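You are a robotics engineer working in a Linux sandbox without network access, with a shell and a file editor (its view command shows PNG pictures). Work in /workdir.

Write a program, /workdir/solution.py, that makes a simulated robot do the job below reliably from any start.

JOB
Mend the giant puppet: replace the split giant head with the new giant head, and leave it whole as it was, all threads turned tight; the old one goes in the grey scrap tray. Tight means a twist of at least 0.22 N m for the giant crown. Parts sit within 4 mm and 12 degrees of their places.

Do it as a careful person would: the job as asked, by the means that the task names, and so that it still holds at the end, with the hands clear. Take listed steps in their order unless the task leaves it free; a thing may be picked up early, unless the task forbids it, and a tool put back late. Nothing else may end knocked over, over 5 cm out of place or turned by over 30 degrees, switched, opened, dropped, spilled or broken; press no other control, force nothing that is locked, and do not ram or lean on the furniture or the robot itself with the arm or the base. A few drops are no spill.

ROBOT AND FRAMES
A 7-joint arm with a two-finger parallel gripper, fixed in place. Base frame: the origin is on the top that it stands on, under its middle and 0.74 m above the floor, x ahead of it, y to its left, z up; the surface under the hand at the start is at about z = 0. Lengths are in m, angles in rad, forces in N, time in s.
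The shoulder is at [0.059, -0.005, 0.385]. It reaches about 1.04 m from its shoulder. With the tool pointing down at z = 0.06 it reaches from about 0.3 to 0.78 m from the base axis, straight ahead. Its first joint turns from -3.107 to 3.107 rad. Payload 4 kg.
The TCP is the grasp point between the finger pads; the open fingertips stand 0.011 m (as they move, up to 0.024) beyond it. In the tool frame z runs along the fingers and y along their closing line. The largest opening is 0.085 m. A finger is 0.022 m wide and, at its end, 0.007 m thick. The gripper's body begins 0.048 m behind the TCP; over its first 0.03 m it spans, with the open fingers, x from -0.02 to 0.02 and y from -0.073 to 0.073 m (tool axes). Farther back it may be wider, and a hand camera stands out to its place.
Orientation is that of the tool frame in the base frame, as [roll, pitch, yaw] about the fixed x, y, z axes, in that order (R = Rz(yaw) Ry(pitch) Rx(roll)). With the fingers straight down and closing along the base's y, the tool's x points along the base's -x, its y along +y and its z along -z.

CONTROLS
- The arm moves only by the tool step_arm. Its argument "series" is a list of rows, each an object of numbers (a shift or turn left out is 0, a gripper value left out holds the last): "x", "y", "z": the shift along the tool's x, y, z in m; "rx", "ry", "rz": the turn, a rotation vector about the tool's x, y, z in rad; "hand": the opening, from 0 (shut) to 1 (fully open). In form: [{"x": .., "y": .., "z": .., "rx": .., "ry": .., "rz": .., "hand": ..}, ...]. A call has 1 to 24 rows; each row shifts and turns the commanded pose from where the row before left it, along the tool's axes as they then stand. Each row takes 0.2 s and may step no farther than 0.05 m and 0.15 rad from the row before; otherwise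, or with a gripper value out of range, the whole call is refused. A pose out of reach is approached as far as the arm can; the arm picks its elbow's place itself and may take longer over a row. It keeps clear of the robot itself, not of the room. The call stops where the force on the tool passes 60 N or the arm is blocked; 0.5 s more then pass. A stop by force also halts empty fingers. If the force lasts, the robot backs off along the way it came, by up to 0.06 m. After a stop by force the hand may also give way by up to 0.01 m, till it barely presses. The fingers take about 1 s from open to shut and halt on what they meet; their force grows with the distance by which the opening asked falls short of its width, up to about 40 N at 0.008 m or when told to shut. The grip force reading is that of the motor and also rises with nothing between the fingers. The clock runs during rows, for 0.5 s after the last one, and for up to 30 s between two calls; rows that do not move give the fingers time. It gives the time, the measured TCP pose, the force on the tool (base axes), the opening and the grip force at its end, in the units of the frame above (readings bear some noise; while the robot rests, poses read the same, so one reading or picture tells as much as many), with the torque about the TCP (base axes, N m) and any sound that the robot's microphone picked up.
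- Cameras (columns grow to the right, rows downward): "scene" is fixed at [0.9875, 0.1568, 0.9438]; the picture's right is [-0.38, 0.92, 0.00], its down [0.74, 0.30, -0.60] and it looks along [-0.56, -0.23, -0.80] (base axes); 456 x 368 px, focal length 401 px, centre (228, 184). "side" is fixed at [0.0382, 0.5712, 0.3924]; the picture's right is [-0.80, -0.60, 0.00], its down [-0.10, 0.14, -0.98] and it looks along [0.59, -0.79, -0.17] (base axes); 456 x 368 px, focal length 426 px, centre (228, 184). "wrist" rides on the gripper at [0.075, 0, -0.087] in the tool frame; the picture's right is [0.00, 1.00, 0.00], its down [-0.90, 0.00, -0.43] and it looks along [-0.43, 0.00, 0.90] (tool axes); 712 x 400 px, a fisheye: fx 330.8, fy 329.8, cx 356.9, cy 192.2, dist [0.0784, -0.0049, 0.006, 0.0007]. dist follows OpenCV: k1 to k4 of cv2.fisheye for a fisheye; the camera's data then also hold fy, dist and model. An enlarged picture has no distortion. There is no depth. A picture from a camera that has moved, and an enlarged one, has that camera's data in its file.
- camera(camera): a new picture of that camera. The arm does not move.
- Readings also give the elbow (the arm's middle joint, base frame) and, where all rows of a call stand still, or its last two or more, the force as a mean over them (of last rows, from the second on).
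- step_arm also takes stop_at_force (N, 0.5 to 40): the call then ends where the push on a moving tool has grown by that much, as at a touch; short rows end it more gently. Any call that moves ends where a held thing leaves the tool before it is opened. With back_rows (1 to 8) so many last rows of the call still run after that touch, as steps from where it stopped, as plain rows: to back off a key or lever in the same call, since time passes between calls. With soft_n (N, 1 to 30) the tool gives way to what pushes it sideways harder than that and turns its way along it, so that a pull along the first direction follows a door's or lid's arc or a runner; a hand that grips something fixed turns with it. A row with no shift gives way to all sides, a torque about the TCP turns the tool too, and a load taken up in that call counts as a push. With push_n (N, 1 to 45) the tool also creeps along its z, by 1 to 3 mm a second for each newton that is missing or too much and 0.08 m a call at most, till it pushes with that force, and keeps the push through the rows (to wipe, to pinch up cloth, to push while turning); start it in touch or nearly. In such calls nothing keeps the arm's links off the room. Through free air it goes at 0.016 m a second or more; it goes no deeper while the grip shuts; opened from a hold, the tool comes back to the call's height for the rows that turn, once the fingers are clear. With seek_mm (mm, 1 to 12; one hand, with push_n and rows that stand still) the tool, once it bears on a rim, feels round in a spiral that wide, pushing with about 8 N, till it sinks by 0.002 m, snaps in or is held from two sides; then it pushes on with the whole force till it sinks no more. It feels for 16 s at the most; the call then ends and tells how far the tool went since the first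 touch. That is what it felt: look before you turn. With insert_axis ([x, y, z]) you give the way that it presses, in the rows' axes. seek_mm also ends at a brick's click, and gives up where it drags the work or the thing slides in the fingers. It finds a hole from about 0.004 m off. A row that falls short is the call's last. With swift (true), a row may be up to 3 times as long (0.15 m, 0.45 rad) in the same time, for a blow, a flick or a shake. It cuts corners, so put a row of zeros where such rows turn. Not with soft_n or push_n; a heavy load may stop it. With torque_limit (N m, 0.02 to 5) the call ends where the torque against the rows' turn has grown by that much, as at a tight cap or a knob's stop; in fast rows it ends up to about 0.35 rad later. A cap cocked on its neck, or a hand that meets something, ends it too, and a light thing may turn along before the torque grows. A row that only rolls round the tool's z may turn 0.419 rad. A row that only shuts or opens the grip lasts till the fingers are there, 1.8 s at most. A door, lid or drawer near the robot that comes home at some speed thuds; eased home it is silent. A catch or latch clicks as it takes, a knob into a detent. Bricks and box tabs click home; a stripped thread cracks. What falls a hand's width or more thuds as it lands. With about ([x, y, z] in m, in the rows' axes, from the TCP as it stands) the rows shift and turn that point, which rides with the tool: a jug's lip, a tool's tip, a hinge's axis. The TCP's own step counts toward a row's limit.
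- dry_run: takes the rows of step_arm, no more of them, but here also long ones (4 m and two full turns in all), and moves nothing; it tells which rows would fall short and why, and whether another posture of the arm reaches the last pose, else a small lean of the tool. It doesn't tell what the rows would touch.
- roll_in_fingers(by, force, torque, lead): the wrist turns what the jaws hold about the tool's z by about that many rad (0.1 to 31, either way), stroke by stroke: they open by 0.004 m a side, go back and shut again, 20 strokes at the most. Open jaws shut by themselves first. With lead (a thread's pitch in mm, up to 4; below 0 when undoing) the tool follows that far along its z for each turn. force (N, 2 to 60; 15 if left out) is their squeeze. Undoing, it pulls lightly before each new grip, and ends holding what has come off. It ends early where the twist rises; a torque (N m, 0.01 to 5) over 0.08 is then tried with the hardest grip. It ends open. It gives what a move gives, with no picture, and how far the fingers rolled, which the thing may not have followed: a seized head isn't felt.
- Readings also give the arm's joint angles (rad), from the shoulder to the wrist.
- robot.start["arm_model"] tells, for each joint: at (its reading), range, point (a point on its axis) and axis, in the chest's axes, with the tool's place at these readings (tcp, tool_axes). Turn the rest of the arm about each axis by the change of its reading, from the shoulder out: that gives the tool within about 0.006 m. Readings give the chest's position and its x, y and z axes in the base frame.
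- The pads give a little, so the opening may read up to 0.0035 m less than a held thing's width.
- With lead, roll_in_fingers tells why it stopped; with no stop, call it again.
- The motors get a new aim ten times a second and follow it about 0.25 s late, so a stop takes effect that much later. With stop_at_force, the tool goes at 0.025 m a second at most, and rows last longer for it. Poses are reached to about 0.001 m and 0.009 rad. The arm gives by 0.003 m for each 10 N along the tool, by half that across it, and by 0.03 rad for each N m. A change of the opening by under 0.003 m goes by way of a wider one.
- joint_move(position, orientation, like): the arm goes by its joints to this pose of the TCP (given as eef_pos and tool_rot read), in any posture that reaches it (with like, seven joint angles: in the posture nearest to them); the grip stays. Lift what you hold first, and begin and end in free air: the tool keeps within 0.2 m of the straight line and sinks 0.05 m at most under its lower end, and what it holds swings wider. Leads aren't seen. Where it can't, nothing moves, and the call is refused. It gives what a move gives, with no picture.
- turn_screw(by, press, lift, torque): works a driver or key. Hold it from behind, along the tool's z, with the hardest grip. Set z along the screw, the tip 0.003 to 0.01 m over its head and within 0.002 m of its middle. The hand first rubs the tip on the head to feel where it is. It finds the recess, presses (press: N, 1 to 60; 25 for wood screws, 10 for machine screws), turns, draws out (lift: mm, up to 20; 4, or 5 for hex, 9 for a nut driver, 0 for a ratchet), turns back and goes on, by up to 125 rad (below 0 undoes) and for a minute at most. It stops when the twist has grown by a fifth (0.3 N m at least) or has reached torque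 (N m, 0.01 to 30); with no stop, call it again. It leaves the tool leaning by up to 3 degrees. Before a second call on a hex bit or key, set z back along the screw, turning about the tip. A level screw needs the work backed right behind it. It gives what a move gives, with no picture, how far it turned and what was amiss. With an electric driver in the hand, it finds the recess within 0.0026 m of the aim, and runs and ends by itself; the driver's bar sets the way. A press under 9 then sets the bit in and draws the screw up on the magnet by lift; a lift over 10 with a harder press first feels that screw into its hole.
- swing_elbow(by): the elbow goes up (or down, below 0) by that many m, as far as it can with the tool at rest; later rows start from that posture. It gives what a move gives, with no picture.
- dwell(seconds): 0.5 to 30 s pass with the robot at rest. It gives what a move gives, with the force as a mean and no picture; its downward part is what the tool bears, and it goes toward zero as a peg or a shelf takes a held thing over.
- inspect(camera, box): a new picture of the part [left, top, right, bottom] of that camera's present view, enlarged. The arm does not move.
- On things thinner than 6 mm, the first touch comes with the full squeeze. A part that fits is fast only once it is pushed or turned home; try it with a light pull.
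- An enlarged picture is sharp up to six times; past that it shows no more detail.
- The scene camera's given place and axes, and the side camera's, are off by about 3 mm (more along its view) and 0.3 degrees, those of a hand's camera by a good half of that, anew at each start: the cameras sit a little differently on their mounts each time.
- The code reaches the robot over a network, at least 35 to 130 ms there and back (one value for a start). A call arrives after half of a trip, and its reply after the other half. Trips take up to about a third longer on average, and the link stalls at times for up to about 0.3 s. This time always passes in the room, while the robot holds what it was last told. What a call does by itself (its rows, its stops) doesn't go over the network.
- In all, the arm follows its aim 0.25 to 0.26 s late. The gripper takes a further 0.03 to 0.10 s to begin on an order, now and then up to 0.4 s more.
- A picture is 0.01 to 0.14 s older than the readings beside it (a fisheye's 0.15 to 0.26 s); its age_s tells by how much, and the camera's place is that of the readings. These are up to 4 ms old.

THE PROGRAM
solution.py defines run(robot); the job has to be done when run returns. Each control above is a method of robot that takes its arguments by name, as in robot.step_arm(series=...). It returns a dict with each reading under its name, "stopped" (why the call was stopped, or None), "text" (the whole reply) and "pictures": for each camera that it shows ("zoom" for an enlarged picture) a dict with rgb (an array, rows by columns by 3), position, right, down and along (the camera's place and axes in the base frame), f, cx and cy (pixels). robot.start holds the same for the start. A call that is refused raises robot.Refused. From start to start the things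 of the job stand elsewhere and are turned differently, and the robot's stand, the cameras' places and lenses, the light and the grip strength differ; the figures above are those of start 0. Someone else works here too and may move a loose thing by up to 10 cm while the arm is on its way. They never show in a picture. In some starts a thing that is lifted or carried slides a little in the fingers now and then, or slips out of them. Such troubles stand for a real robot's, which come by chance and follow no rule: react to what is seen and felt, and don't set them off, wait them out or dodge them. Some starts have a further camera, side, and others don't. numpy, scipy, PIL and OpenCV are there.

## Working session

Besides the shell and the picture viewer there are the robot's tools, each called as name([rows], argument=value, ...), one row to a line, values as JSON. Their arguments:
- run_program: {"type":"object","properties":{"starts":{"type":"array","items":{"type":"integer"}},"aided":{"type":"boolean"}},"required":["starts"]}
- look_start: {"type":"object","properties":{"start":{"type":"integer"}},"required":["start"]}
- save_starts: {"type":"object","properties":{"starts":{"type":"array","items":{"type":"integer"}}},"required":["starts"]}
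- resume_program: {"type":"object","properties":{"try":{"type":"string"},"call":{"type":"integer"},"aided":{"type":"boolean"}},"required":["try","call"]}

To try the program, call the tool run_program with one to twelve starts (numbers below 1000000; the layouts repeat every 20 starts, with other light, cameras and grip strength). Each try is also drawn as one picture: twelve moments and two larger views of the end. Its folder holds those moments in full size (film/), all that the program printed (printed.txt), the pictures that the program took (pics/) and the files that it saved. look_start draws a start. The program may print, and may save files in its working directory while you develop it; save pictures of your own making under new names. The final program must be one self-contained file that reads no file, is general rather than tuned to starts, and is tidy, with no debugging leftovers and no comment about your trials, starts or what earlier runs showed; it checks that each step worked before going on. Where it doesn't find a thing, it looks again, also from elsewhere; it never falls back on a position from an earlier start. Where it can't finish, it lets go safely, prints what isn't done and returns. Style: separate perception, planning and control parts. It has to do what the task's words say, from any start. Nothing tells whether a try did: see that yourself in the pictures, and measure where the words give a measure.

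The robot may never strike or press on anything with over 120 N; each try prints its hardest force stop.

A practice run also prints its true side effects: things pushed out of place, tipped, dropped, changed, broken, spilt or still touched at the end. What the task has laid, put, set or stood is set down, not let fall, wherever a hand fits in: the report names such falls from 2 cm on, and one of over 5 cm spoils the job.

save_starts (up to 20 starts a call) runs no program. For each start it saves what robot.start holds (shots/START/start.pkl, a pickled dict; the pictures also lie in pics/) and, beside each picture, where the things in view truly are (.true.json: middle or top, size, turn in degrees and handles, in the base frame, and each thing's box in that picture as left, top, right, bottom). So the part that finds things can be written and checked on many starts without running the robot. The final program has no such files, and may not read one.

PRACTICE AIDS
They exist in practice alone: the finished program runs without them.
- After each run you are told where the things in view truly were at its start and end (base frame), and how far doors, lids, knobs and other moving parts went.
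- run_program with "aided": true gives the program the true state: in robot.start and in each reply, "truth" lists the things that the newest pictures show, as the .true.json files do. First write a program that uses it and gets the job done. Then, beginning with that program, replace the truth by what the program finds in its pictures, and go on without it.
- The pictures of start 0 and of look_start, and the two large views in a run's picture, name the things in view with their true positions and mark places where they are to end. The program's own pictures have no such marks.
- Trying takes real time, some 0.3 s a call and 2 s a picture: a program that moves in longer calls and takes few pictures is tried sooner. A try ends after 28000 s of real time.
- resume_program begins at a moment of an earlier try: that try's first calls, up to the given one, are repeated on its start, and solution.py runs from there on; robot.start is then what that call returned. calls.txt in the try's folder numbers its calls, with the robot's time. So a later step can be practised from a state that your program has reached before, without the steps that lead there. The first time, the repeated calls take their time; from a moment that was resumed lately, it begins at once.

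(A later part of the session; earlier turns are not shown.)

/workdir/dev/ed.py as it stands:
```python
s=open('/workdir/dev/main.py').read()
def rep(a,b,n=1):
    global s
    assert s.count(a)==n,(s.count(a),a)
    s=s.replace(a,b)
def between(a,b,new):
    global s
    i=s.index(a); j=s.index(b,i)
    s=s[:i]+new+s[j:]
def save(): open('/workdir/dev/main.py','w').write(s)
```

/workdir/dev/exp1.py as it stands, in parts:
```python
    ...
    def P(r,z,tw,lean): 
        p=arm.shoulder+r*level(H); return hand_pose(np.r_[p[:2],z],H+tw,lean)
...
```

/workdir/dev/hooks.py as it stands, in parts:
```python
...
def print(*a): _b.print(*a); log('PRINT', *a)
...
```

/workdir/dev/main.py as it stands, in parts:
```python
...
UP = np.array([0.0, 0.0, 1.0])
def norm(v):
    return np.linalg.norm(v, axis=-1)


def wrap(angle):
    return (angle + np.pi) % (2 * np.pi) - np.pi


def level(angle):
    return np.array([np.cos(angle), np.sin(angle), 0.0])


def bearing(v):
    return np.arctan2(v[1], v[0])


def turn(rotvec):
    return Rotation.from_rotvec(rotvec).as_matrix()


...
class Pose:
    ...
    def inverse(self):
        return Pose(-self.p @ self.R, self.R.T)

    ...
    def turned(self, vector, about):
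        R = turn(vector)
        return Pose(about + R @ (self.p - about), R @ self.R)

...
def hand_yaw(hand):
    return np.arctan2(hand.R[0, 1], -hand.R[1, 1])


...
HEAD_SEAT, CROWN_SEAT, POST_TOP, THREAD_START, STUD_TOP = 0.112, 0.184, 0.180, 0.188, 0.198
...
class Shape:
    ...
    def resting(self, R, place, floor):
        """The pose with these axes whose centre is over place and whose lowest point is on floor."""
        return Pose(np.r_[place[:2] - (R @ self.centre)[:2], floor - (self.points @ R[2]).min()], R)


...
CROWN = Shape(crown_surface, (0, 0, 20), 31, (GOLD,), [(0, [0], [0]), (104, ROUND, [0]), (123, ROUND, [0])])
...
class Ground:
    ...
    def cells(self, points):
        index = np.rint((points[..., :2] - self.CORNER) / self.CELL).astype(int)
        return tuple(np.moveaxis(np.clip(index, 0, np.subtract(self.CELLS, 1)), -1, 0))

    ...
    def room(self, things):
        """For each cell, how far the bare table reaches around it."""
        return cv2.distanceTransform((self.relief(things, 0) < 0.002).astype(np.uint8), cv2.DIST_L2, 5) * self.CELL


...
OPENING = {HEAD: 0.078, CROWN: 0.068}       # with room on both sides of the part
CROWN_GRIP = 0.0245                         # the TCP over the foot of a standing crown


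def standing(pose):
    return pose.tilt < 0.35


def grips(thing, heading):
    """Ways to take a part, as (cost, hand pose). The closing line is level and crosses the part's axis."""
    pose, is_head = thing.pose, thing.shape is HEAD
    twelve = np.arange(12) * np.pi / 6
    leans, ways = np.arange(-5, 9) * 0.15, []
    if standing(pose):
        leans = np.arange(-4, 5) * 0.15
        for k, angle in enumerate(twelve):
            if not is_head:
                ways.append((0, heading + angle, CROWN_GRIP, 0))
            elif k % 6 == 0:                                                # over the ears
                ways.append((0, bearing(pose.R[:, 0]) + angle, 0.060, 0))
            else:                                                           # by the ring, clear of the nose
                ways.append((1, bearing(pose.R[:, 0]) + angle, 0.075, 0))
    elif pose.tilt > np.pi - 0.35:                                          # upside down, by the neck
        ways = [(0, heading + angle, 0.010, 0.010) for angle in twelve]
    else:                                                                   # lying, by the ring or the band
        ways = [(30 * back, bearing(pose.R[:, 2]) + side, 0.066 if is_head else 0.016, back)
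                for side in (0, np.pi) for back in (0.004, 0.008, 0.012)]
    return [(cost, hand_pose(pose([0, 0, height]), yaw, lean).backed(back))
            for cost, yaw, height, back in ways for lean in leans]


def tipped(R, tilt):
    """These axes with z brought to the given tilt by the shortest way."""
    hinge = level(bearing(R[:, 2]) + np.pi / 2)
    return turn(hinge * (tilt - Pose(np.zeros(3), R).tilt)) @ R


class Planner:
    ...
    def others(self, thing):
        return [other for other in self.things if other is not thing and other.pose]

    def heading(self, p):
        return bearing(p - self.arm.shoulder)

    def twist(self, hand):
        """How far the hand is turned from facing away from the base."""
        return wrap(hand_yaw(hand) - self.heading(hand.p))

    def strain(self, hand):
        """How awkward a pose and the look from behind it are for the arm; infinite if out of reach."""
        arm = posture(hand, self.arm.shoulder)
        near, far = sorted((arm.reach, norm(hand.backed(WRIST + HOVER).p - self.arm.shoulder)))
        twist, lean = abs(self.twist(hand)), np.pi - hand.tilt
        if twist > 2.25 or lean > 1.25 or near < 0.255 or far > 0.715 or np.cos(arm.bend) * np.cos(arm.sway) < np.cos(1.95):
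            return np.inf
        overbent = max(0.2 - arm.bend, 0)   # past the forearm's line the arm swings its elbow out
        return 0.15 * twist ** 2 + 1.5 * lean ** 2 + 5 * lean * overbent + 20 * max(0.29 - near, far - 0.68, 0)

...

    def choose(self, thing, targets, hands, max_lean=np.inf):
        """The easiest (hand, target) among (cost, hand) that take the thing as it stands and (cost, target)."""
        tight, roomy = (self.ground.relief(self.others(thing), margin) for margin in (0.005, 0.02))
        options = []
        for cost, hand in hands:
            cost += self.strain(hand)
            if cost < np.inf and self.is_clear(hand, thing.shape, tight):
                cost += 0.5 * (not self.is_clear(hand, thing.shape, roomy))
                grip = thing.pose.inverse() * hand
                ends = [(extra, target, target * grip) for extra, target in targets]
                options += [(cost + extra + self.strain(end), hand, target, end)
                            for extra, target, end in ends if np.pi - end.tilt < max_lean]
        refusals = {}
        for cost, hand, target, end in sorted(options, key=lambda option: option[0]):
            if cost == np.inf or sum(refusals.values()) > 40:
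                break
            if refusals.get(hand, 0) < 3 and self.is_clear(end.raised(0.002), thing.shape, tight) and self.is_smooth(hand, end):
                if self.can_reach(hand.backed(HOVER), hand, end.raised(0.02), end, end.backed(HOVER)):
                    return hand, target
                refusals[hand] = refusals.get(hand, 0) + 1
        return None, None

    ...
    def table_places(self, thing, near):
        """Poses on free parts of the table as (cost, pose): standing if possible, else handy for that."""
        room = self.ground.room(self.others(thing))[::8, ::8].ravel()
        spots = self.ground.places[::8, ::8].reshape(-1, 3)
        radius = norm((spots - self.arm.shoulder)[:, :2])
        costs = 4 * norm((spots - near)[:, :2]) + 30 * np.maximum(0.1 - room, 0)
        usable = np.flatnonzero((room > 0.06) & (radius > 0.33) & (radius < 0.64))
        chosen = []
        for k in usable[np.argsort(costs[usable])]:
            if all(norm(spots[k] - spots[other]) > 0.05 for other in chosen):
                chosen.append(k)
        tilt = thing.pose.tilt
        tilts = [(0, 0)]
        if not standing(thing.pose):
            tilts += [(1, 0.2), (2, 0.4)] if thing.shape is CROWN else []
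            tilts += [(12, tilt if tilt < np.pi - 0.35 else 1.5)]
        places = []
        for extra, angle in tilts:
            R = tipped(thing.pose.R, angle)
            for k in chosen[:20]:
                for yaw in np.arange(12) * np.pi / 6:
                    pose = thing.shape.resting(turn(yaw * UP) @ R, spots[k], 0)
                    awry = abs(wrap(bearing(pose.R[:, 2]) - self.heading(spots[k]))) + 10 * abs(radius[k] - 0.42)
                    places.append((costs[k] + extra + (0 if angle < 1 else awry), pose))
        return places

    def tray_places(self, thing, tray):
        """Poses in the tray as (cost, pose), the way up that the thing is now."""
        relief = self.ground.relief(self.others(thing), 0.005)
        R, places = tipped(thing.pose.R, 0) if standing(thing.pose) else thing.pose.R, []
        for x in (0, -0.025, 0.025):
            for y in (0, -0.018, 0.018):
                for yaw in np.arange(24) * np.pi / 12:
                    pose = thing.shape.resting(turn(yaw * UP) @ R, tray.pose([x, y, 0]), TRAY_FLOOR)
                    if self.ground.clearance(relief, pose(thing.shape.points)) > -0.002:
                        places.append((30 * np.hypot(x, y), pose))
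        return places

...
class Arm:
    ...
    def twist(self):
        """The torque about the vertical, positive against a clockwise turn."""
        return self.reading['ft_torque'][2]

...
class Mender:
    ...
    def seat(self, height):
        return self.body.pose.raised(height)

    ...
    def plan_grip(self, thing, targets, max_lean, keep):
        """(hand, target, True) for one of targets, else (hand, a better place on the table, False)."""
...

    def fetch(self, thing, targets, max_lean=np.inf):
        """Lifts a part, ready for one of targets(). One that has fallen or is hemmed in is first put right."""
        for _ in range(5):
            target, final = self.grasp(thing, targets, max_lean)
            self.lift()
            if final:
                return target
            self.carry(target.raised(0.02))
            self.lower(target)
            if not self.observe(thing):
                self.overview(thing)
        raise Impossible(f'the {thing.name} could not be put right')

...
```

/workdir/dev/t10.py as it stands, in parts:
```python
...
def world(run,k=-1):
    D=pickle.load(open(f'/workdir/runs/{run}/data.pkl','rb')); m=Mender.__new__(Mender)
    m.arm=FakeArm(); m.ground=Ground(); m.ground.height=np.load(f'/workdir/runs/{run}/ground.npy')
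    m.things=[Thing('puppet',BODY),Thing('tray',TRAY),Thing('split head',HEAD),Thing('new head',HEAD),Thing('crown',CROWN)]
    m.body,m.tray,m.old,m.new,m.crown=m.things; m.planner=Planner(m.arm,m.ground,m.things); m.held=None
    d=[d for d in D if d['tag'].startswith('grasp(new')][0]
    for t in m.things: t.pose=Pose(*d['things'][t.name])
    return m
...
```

```bash
cd /workdir/dev; python - <<'E'
from ed import *
between("        tilt = thing.pose.tilt\n        tilts = [(0, 0)]","    def tray_places",'''        R, stances = thing.pose.R, []
        if upside_down(thing.pose):         # it is laid down first, toward any side
            stances = [(0, tipped(turn(level(self.heading(thing.centre) + angle)) @ R, 1.5)) for angle in TWELVE]
        else:
            stances = [(0, tipped(R, 0))]
            if not standing(thing.pose):    # a crown rights itself from a slant
                stances += [(12, R)] + [(5 * tilt, tipped(R, tilt)) for tilt in (0.2, 0.4) if thing.shape is CROWN]
        places = []
        for extra, R in stances:
            for k in chosen[:20]:
                for yaw in TWELVE:
                    pose = thing.shape.resting(turn(yaw * UP) @ R, spots[k], 0)
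                    awry = abs(np.cos(bearing(pose.R[:, 2]) - self.heading(spots[k]))) + 20 * max(0.1 - room[k], 0)
                    places.append((costs[k] + extra + (3 * awry if pose.tilt > 1 else 0), pose))
        return places

''')
rep('''def standing(pose):
    return pose.tilt < 0.35
''','''def standing(pose):
    return pose.tilt < 0.35


def upside_down(pose):
    return pose.tilt > np.pi - 0.35
''')
rep("    twelve = np.arange(12) * np.pi / 6\n    leans, ways = np.arange(-5, 9) * 0.15, []","    leans, ways = np.arange(-6, 9) * 0.15, []")
rep("enumerate(twelve)","enumerate(TWELVE)")
rep("    elif pose.tilt > np.pi - 0.35:                                          # upside down, by the neck\n        ways = [(0, heading + angle, 0.010, 0.010) for angle in twelve]","    elif upside_down(pose):                                                 # by the neck\n        ways = [(0, heading + angle, 0.010, 0.010) for angle in TWELVE]")
rep("CROWN_GRIP = 0.0245                         # the TCP over the foot of a standing crown\n","CROWN_GRIP = 0.0245                         # the TCP over the foot of a standing crown\nMAX_LEAN = 1.25\nTWELVE = np.arange(12) * np.pi / 6\n")
rep("lean > 1.25 or near","lean > MAX_LEAN or near")
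rep("def choose(self, thing, targets, hands, max_lean=np.inf):","def choose(self, thing, targets, hands, max_lean=MAX_LEAN):")
rep("def fetch(self, thing, targets, max_lean=np.inf):","def fetch(self, thing, targets, max_lean=MAX_LEAN):")
rep('''        options = []
        for cost, hand in hands:''','''        ups, options = np.array([target.R[2] for _, target in targets]).reshape(-1, 3), []
        for cost, hand in hands:''')
rep('''                ends = [(extra, target, target * grip) for extra, target in targets]
                options += [(cost + extra + self.strain(end), hand, target, end)
                            for extra, target, end in ends if np.pi - end.tilt < max_lean]
''','''                for k in np.flatnonzero(-ups @ grip.R[:, 2] > np.cos(max_lean)):
                    extra, target = targets[k]
                    end = target * grip
                    options.append((cost + extra + self.strain(end), hand, target, end))
''')
save()
E
cat > t12.py <<'E'
from t10 import *
import sys
np.set_printoptions(precision=3,suppress=True)
rng=np.random.default_rng(int(sys.argv[1])); runs=['016_start%d'%k for k in (0,1,4,5,6,8,9,10,11,12,13)]
W={r:world(r) for r in runs}; ims=[]; res=[]
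for it in range(int(sys.argv[2])):
    r=runs[rng.integers(len(runs))]; m=W[r]; P=m.planner
    kind=rng.choice(['head','head','head','crown','crown','updown']); th=m.crown if kind=='crown' else m.new; keep=th.pose
    th.pose=None; room=m.ground.room(P.others(th))
    while 1:
        p=m.body.pose.p+rng.normal(0,0.13,3)*[1,1,0]
        if room[m.ground.cells(p)]>0.03: break
    tilt={'head':85,'crown':rng.choice([104,123]),'updown':180}[kind]
    R=Rotation.from_euler('ZYZ',[rng.uniform(0,360),tilt,rng.choice([60,-60,90,-90,180,130,-130])],degrees=True).as_matrix()
    th.pose=th.shape.resting(R,p,0); first=th.pose; t0=time.process_time(); seq=[]
    T=[(0,m.seat(HEAD_SEAT))] if th is m.new else [(0,m.seat(THREAD_START).turned(a*UP,m.body.pose.p)) for a in range(6)]
    for k in range(5):
        try: h,t,final=m.plan_grip(th,T,0.5 if th is m.new else 0.1,0)
        except Impossible: seq.append('IMPOSSIBLE'); break
        e=t*(th.pose.inverse()*h); sl=lambda h:(np.pi-h.tilt)*np.sign(h.R[:,2]@level(hand_yaw(h))+1e-9)
        seq.append('(%.1f %.2f>%.1f %.2f t%.1f)'%(P.twist(h),sl(h),P.twist(e),sl(e),t.tilt))
        if final: break
        th.pose=t if t.tilt>0.5 else th.shape.resting(tipped(t.R,0),t.p,0)
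    else: seq.append('LOOP')
    rel=m.body.pose.inverse()
    print(r[4:],kind,tilt,'rho %.2f room %.2f'%(norm((p-m.arm.shoulder)[:2]),room[m.ground.cells(p)]),rel(p)[:2].round(2),'ax %.1f'%wrap(bearing(first.R[:,2])-P.heading(p)),*seq,'%.0fs'%(time.process_time()-t0),flush=True)
    th.pose=keep
E
(python t12.py 1 45 > o1.txt &  python t12.py 2 45 > o2.txt; wait); cat o1.txt o2.txt | sort -k2,3
```

```text
start0 crown 104 rho 0.58 room 0.04 [-0.01 -0.12] ax -0.1 (-0.1 -0.30>1.5 1.12 t0.4) (0.0 0.00>-0.3 0.00 t0.0) 1s
start11 crown 104 rho 0.20 room 0.04 [0.09 0.19] ax -2.4 IMPOSSIBLE 0s
start11 crown 104 rho 0.30 room 0.13 [0.18 0.07] ax 1.5 (1.5 -0.45>1.8 1.17 t0.2) (0.0 0.00>0.2 0.00 t0.0) 3s
start11 crown 104 rho 0.57 room 0.07 [-0.09 -0.13] ax 2.4 (-0.7 0.60>-0.1 -0.82 t0.4) (-0.5 0.00>0.1 0.00 t0.0) 2s
start12 crown 104 rho 0.29 room 0.06 [0.08 0.11] ax -2.5 (0.7 0.00>1.5 0.00 t1.8) (1.5 0.60>-0.1 -0.82 t0.4) (0.0 0.00>-0.2 0.00 t0.0) 3s
start4 crown 104 rho 0.36 room 0.05 [0.07 0.11] ax -0.4 (-0.4 0.00>-1.5 0.00 t1.8) (-1.5 0.00>-1.5 0.00 t1.8) (-1.5 0.00>-1.5 0.00 t1.8) (-1.5 0.00>-1.5 0.00 t1.8) (-1.5 0.00>-1.5 0.00 t1.8) LOOP 9s
start5 crown 104 rho 0.36 room 0.08 [0.05 0.15] ax 2.4 (-0.8 0.60>0.7 -0.82 t0.4) (0.0 0.00>-0.1 0.00 t0.0) 4s
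start5 crown 104 rho 0.46 room 0.05 [0.13 0.02] ax 2.8 IMPOSSIBLE 0s
start5 crown 104 rho 0.62 room 0.08 [ 0.16 -0.14] ax -2.6 (0.5 0.60>0.5 -0.82 t0.4) (0.0 0.00>0.1 0.00 t0.0) 3s
start8 crown 104 rho 0.45 room 0.06 [ 0.11 -0.03] ax -2.5 (0.6 0.00>1.6 0.00 t1.8) (1.6 0.00>1.6 0.00 t1.8) (1.6 0.00>1.6 0.00 t1.8) (1.6 0.00>1.6 0.00 t1.8) (1.6 0.00>1.6 0.00 t1.8) LOOP 15s
start9 crown 104 rho 0.25 room 0.10 [0.21 0.15] ax 1.8 (-1.3 -0.30>-1.5 -0.30 t1.8) (-1.6 0.00>-1.6 0.00 t1.8) (-1.6 0.00>-1.6 0.00 t1.8) (-1.6 0.00>-1.6 0.00 t1.8) (-1.6 0.00>-1.6 0.00 t1.8) LOOP 9s
start0 crown 123 rho 0.29 room 0.13 [0.13 0.17] ax 2.0 (-1.1 0.90>-1.4 -0.85 t0.4) (0.0 0.00>-0.0 0.00 t0.0) 3s
start0 crown 123 rho 0.36 room 0.08 [-0.09  0.13] ax 2.0 (2.0 -0.75>1.2 1.20 t0.2) (0.0 0.00>-0.2 0.00 t0.0) 2s
start0 crown 123 rho 0.50 room 0.06 [ 0.14 -0.04] ax 2.4 (-0.7 0.00>1.4 0.00 t2.1) (-1.7 -0.60>-1.1 1.15 t0.4) (0.0 0.00>0.1 0.00 t0.0) 4s
start10 crown 123 rho 0.24 room 0.12 [-0.    0.27] ax -1.1 (-1.1 -0.30>1.5 -0.30 t2.1) (1.5 -0.75>1.0 1.20 t0.2) (0.0 0.00>-0.2 0.00 t0.0) 5s
start10 crown 123 rho 0.29 room 0.09 [-0.01  0.21] ax -1.8 (1.3 1.05>1.9 -0.90 t0.2) (0.0 0.00>-0.5 0.00 t0.0) 6s
start10 crown 123 rho 0.64 room 0.05 [-0.01 -0.16] ax 0.6 (0.6 0.00>-1.5 0.00 t2.1) (-1.5 -0.90>1.6 1.05 t0.2) (0.0 0.00>0.2 0.00 t0.0) 5s
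start11 crown 123 rho 0.58 room 0.08 [-0.1  -0.13] ax -1.7 (1.5 0.00>1.5 0.00 t2.1) (1.5 0.00>1.5 0.00 t2.1) (1.5 0.00>1.5 0.00 t2.1) (1.5 0.00>1.5 0.00 t2.1) (1.5 0.00>1.5 0.00 t2.1) LOOP 9s
start12 crown 123 rho 0.47 room 0.04 [-0.13  0.02] ax -2.4 IMPOSSIBLE 0s
start13 crown 123 rho 0.46 room 0.04 [-0.09 -0.  ] ax -1.2 IMPOSSIBLE 1s
start4 crown 123 rho 0.34 room 0.06 [0.03 0.14] ax 1.0 (-2.2 0.90>-0.1 -0.85 t0.4) (0.0 0.00>-0.1 0.00 t0.0) 3s
start4 crown 123 rho 0.36 room 0.04 [0.04 0.11] ax -1.6 IMPOSSIBLE 1s
start4 crown 123 rho 0.38 room 0.06 [0.15 0.08] ax 0.9 (0.9 0.00>-1.4 0.00 t2.1) (-1.4 0.00>-1.4 0.00 t2.1) (-1.4 0.00>-1.4 0.00 t2.1) (-1.4 0.00>-1.4 0.00 t2.1) (-1.4 0.00>-1.4 0.00 t2.1) LOOP 7s
start5 crown 123 rho 0.68 room 0.04 [-0.07 -0.14] ax -1.4 IMPOSSIBLE 0s
start6 crown 123 rho 0.47 room 0.05 [ 0.1  -0.02] ax -2.1 (1.0 -0.15>1.4 -0.15 t2.1) (1.5 1.20>0.9 -0.75 t0.2) (0.0 0.00>-0.5 0.00 t0.0) 4s
start6 crown 123 rho 0.66 room 0.08 [-0.02 -0.17] ax 2.6 (-0.5 0.90>-0.2 -0.85 t0.4) (0.0 0.00>-0.5 0.00 t0.0) 3s
start8 crown 123 rho 0.35 room 0.04 [0.01 0.12] ax 0.4 (0.4 0.00>1.5 0.00 t2.1) (1.5 0.00>1.5 0.00 t2.1) (1.5 0.00>1.5 0.00 t2.1) (1.5 0.00>1.5 0.00 t2.1) (1.5 0.00>1.5 0.00 t2.1) LOOP 7s
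start8 crown 123 rho 0.38 room 0.06 [-0.12  0.19] ax -0.4 (-0.4 0.30>1.7 0.30 t2.1) (1.6 -0.60>1.1 1.15 t0.4) (0.5 0.00>0.2 0.00 t0.0) 3s
start8 crown 123 rho 0.44 room 0.07 [ 0.12 -0.02] ax 0.0 (0.0 -0.60>1.9 1.15 t0.4) (0.0 0.00>0.1 0.00 t0.0) 2s
start8 crown 123 rho 0.45 room 0.06 [ 0.12 -0.03] ax 2.3 (-0.8 0.00>-1.5 0.00 t2.1) (-1.5 0.00>-1.5 0.00 t2.1) (-1.5 0.00>-1.5 0.00 t2.1) (-1.5 0.00>-1.5 0.00 t2.1) (-1.5 0.00>-1.5 0.00 t2.1) LOOP 10s
start0 head 85 rho 0.35 room 0.13 [0.17 0.12] ax -2.0 (1.3 0.45>-0.9 -1.03 t0.0) (0.6 0.00>1.7 -0.00 t0.0) 3s
start0 head 85 rho 0.37 room 0.05 [-0.07  0.11] ax -0.7 (-0.6 0.15>-1.5 0.15 t1.5) (1.6 1.05>1.7 -0.43 t0.0) 2s
start0 head 85 rho 0.63 room 0.06 [ 0.2  -0.17] ax 3.0 (-0.1 0.30>-0.9 -1.18 t0.0) (-0.9 0.00>1.7 -0.00 t0.0) 1s
start1 head 85 rho 0.23 room 0.18 [0.11 0.23] ax -1.1 (2.1 0.45>-1.1 -1.03 t0.0) (1.0 0.15>1.9 0.15 t0.0) 4s
start1 head 85 rho 0.32 room 0.10 [-0.15  0.33] ax 2.0 (-1.3 0.90>-1.5 -0.58 t0.0) (0.7 0.00>-1.3 0.00 t0.0) 4s
start1 head 85 rho 0.47 room 0.04 [ 0.1 -0. ] ax 1.2 IMPOSSIBLE 0s
start1 head 85 rho 0.52 room 0.05 [ 0.13 -0.05] ax 2.4 (-0.8 0.30>-1.6 -1.18 t0.0) (-0.7 0.00>1.9 0.00 t0.0) 1s
start1 head 85 rho 0.52 room 0.06 [-0.12  0.01] ax 0.4 IMPOSSIBLE 0s
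start1 head 85 rho 0.54 room 0.06 [ 0.12 -0.08] ax 2.8 (-0.4 0.30>-1.7 -1.18 t0.0) (0.6 0.00>-1.3 -0.00 t0.0) 2s
start1 head 85 rho 0.61 room 0.04 [-0.04 -0.12] ax -1.5 (1.7 0.00>1.6 0.00 t1.5) (-1.6 0.00>1.4 0.00 t1.5) (-1.7 0.75>-1.6 -0.73 t0.0) (1.5 0.00>-1.3 0.00 t0.0) 7s
start10 head 85 rho 0.41 room 0.07 [-0.08  0.12] ax -0.2 (-0.2 0.30>-1.6 0.30 t1.5) (-1.6 -0.30>-1.2 1.18 t0.0) (0.4 0.00>1.9 0.00 t0.0) 3s
start10 head 85 rho 0.56 room 0.04 [-0.1  -0.05] ax -3.0 IMPOSSIBLE 0s
start11 head 85 rho 0.28 room 0.06 [0.1 0.1] ax 2.7 (-0.5 -0.15>1.6 -0.15 t1.5) (1.6 0.75>-0.0 -0.73 t0.0) (-0.9 0.00>2.1 -0.00 t0.0) 5s
start11 head 85 rho 0.33 room 0.04 [-0.03  0.12] ax 1.8 IMPOSSIBLE 1s
start11 head 85 rho 0.47 room 0.04 [-0.09 -0.02] ax -1.8 (1.4 -0.15>-1.6 -0.15 t1.5) (-1.6 0.30>-2.0 -1.18 t0.0) (-0.5 0.15>2.1 0.15 t0.0) 3s
start11 head 85 rho 0.69 room 0.07 [-0.1  -0.26] ax -0.0 (-0.0 0.15>-1.5 0.15 t1.5) (1.6 0.75>-1.6 -0.73 t0.0) (1.6 0.00>-1.1 0.00 t0.0) 6s
start12 head 85 rho 0.47 room 0.06 [-0.12  0.01] ax 1.2 (1.1 0.00>1.4 0.00 t1.5) (1.4 -0.30>1.4 1.18 t0.0) (0.5 0.00>-1.2 0.00 t0.0) 4s
start12 head 85 rho 0.60 room 0.07 [ 0.18 -0.21] ax 1.8 (1.8 -0.45>1.2 1.03 t0.0) (-0.9 0.00>-1.2 0.00 t0.0) 4s
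start13 head 85 rho 0.26 room 0.08 [0.03 0.17] ax 0.4 (0.4 0.00>-1.5 0.00 t1.5) (1.7 0.60>-0.5 -0.88 t0.0) (0.5 0.15>-1.2 0.15 t0.0) 4s
start13 head 85 rho 0.28 room 0.10 [-0.03  0.18] ax -1.4 (-1.3 -0.45>-1.2 1.03 t0.0) (-0.2 0.00>1.9 0.00 t0.0) 4s
start13 head 85 rho 0.30 room 0.06 [0.11 0.09] ax 2.1 (-1.2 0.60>-0.6 -0.88 t0.0) (-0.6 0.00>1.9 0.00 t0.0) 2s
start13 head 85 rho 0.34 room 0.08 [-0.07  0.13] ax 1.1 (-2.1 0.30>-1.1 -1.18 t0.0) (-0.2 0.00>1.9 0.00 t0.0) 3s
start13 head 85 rho 0.35 room 0.04 [0.09 0.05] ax 0.6 IMPOSSIBLE 0s
start13 head 85 rho 0.41 room 0.05 [-0.11  0.07] ax -1.6 IMPOSSIBLE 0s
start13 head 85 rho 0.47 room 0.13 [ 0.28 -0.06] ax 0.5 (0.5 0.00>1.5 0.00 t1.5) (1.5 0.15>1.5 0.15 t1.5) (1.5 0.15>1.5 0.15 t1.5) (1.5 0.15>1.5 0.15 t1.5) (1.5 0.15>1.5 0.15 t1.5) LOOP 10s
start13 head 85 rho 0.52 room 0.05 [-0.12 -0.06] ax 2.1 (2.0 0.00>1.3 0.00 t1.5) (1.3 -0.60>-1.3 0.88 t0.0) (0.8 0.00>-1.2 0.00 t0.0) 3s
start13 head 85 rho 0.55 room 0.06 [-0.06 -0.12] ax 1.9 (1.8 0.30>-1.3 0.30 t1.5) (-1.3 0.30>-1.3 0.30 t1.5) (-1.3 0.30>-1.3 0.30 t1.5) (-1.3 0.30>-1.3 0.30 t1.5) (-1.3 0.30>-1.3 0.30 t1.5) LOOP 6s
start13 head 85 rho 0.57 room 0.05 [-0.12 -0.11] ax -1.7 IMPOSSIBLE 0s
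start13 head 85 rho 0.60 room 0.05 [-0.13 -0.14] ax -1.8 IMPOSSIBLE 0s
start4 head 85 rho 0.35 room 0.07 [-0.11  0.22] ax -0.4 IMPOSSIBLE 0s
start4 head 85 rho 0.38 room 0.06 [0.11 0.09] ax -1.0 (-0.9 0.15>1.5 0.15 t1.5) (-1.7 0.45>-1.3 -1.03 t0.0) (-0.2 0.00>-1.3 0.00 t0.0) 6s
start4 head 85 rho 0.59 room 0.05 [ 0.16 -0.12] ax -0.9 (-0.9 -0.30>1.6 1.18 t0.0) (-0.7 0.00>1.9 -0.00 t0.0) 2s
start4 head 85 rho 0.65 room 0.05 [-0.12 -0.13] ax -0.7 IMPOSSIBLE 0s
start5 head 85 rho 0.64 room 0.04 [-0.07 -0.1 ] ax -1.3 (1.9 0.00>1.6 0.00 t1.5) (-1.5 -0.45>-1.1 1.03 t0.0) (0.5 0.00>2.0 0.00 t0.0) 6s
start6 head 85 rho 0.35 room 0.08 [0.09 0.13] ax -0.6 (-0.6 -0.45>-1.3 1.03 t0.0) (-0.4 0.00>-1.0 0.00 t0.0) 2s
start6 head 85 rho 0.35 room 0.09 [0.04 0.17] ax 0.7 (0.6 0.00>-1.5 0.00 t1.5) (1.7 0.75>-0.5 -0.73 t0.0) (0.4 0.00>2.2 -0.00 t0.0) 4s
start6 head 85 rho 0.37 room 0.03 [0.14 0.07] ax -1.1 (2.1 0.30>-1.0 -1.18 t0.0) (0.5 0.00>-1.0 0.00 t0.0) 3s
start6 head 85 rho 0.50 room 0.10 [ 0.33 -0.08] ax 1.3 (-1.9 -0.15>1.6 -0.15 t1.5) (1.6 0.60>-1.1 -0.88 t0.0) (0.5 0.00>-1.0 0.00 t0.0) 6s
start6 head 85 rho 0.61 room 0.04 [ 0.05 -0.14] ax -0.3 IMPOSSIBLE 0s
start8 head 85 rho 0.33 room 0.10 [-0.04  0.18] ax -2.8 (0.3 0.00>1.5 0.00 t1.5) (1.5 1.05>0.4 -0.43 t0.0) 1s
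start8 head 85 rho 0.48 room 0.05 [-0.11  0.04] ax 2.9 IMPOSSIBLE 0s
start8 head 85 rho 0.54 room 0.09 [ 0.22 -0.13] ax 3.1 (-0.0 1.20>0.4 -0.28 t0.0) 0s
start8 head 85 rho 0.55 room 0.05 [-0.11 -0.05] ax 2.7 IMPOSSIBLE 0s
start9 head 85 rho 0.24 room 0.11 [0.03 0.19] ax -1.6 (1.6 1.05>1.9 -0.43 t0.0) 0s
start9 head 85 rho 0.31 room 0.03 [0.2  0.08] ax -0.2 IMPOSSIBLE 0s
start9 head 85 rho 0.54 room 0.06 [-0.11 -0.08] ax -2.7 IMPOSSIBLE 0s
start0 updown 180 rho 0.54 room 0.03 [ 0.06 -0.09] ax -2.4 (-1.6 0.75>-1.5 -0.89 t1.5) (-1.6 0.30>-1.6 -1.20 t0.0) (0.8 0.00>-1.4 0.00 t0.0) 7s
start0 updown 180 rho 0.57 room 0.04 [ 0.09 -0.12] ax 0.8 (-1.1 0.75>-1.4 -0.89 t1.5) (1.6 0.00>-1.4 0.00 t1.5) (1.7 1.05>-0.4 -0.45 t0.0) 7s
start11 updown 180 rho 0.53 room 0.04 [-0.08 -0.09] ax 2.4 (1.0 -0.60>1.5 1.04 t1.5) (-1.8 0.30>-1.7 -1.20 t0.0) (1.6 0.00>-1.1 0.00 t0.0) 6s
start11 updown 180 rho 0.57 room 0.08 [-0.05 -0.16] ax -2.6 (-1.1 0.90>-1.5 -0.74 t1.5) (1.5 -0.30>1.1 1.20 t0.0) (-0.5 0.00>-1.1 0.00 t0.0) 10s
start12 updown 180 rho 0.19 room 0.14 [0.13 0.2 ] ax -1.7 (-0.0 -0.90>1.6 0.74 t1.5) (-1.6 0.00>1.6 0.00 t1.5) (1.6 1.05>0.2 -0.45 t0.0) 7s
start12 updown 180 rho 0.35 room 0.06 [-0.06  0.12] ax 1.0 (1.1 1.05>1.7 -0.59 t1.5) (-1.3 -0.45>-1.3 1.05 t0.0) (1.8 0.00>-1.2 0.00 t0.0) 7s
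start12 updown 180 rho 0.62 room 0.04 [-0.08 -0.19] ax 1.2 (-1.1 0.75>-1.6 -0.89 t1.5) (-1.7 0.30>-1.6 -1.20 t0.0) (0.8 0.00>-1.2 0.00 t0.0) 6s
start13 updown 180 rho 0.49 room 0.05 [-0.1  -0.03] ax 3.1 (1.0 -0.75>1.7 0.89 t1.5) (-1.6 0.00>-1.6 0.00 t1.5) (-1.6 0.00>-1.6 0.00 t1.5) (-1.6 0.00>-1.6 0.00 t1.5) (-1.6 0.00>-1.6 0.00 t1.5) LOOP 11s
start13 updown 180 rho 0.53 room 0.04 [-0.   -0.12] ax 1.0 (1.6 -0.90>-1.6 0.74 t1.5) (1.7 0.00>-1.6 0.00 t1.5) (-1.6 0.60>2.2 -0.90 t0.0) (-0.4 0.00>-1.2 -0.00 t0.0) 7s
start4 updown 180 rho 0.31 room 0.09 [-0.08  0.25] ax 1.0 (-1.1 1.05>-1.5 -0.59 t1.5) (-1.7 0.30>2.1 -1.20 t0.0) (-1.1 0.00>1.9 -0.00 t0.0) 9s
start4 updown 180 rho 0.84 room 0.11 [-0.17 -0.32] ax -0.4 (-0.5 0.75>-1.6 -0.89 t1.5) (1.4 0.15>1.4 0.15 t1.5) (1.4 0.15>1.4 0.15 t1.5) (1.4 0.15>1.4 0.15 t1.5) (1.4 0.15>1.4 0.15 t1.5) LOOP 14s
start8 updown 180 rho 0.50 room 0.04 [ 0.09 -0.08] ax 0.1 (1.0 -0.75>1.7 0.89 t1.5) (-1.6 0.00>-1.6 0.00 t1.5) (-1.6 0.00>-1.6 0.00 t1.5) (-1.6 0.00>-1.6 0.00 t1.5) (-1.6 0.00>-1.6 0.00 t1.5) LOOP 16s
start8 updown 180 rho 0.58 room 0.05 [-0.   -0.13] ax 1.1 (1.6 -0.90>-1.5 0.74 t1.5) (1.7 0.00>-1.5 0.00 t1.5) (-1.5 0.75>1.7 -0.75 t0.0) (-1.0 0.30>-1.1 0.30 t0.0) 7s
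start8 updown 180 rho 0.58 room 0.05 [-0.05 -0.11] ax -1.1 (1.0 -0.45>1.6 1.19 t1.5) (-1.8 0.45>-1.7 -1.05 t0.0) (-0.4 0.00>2.0 0.00 t0.0) 5s
```

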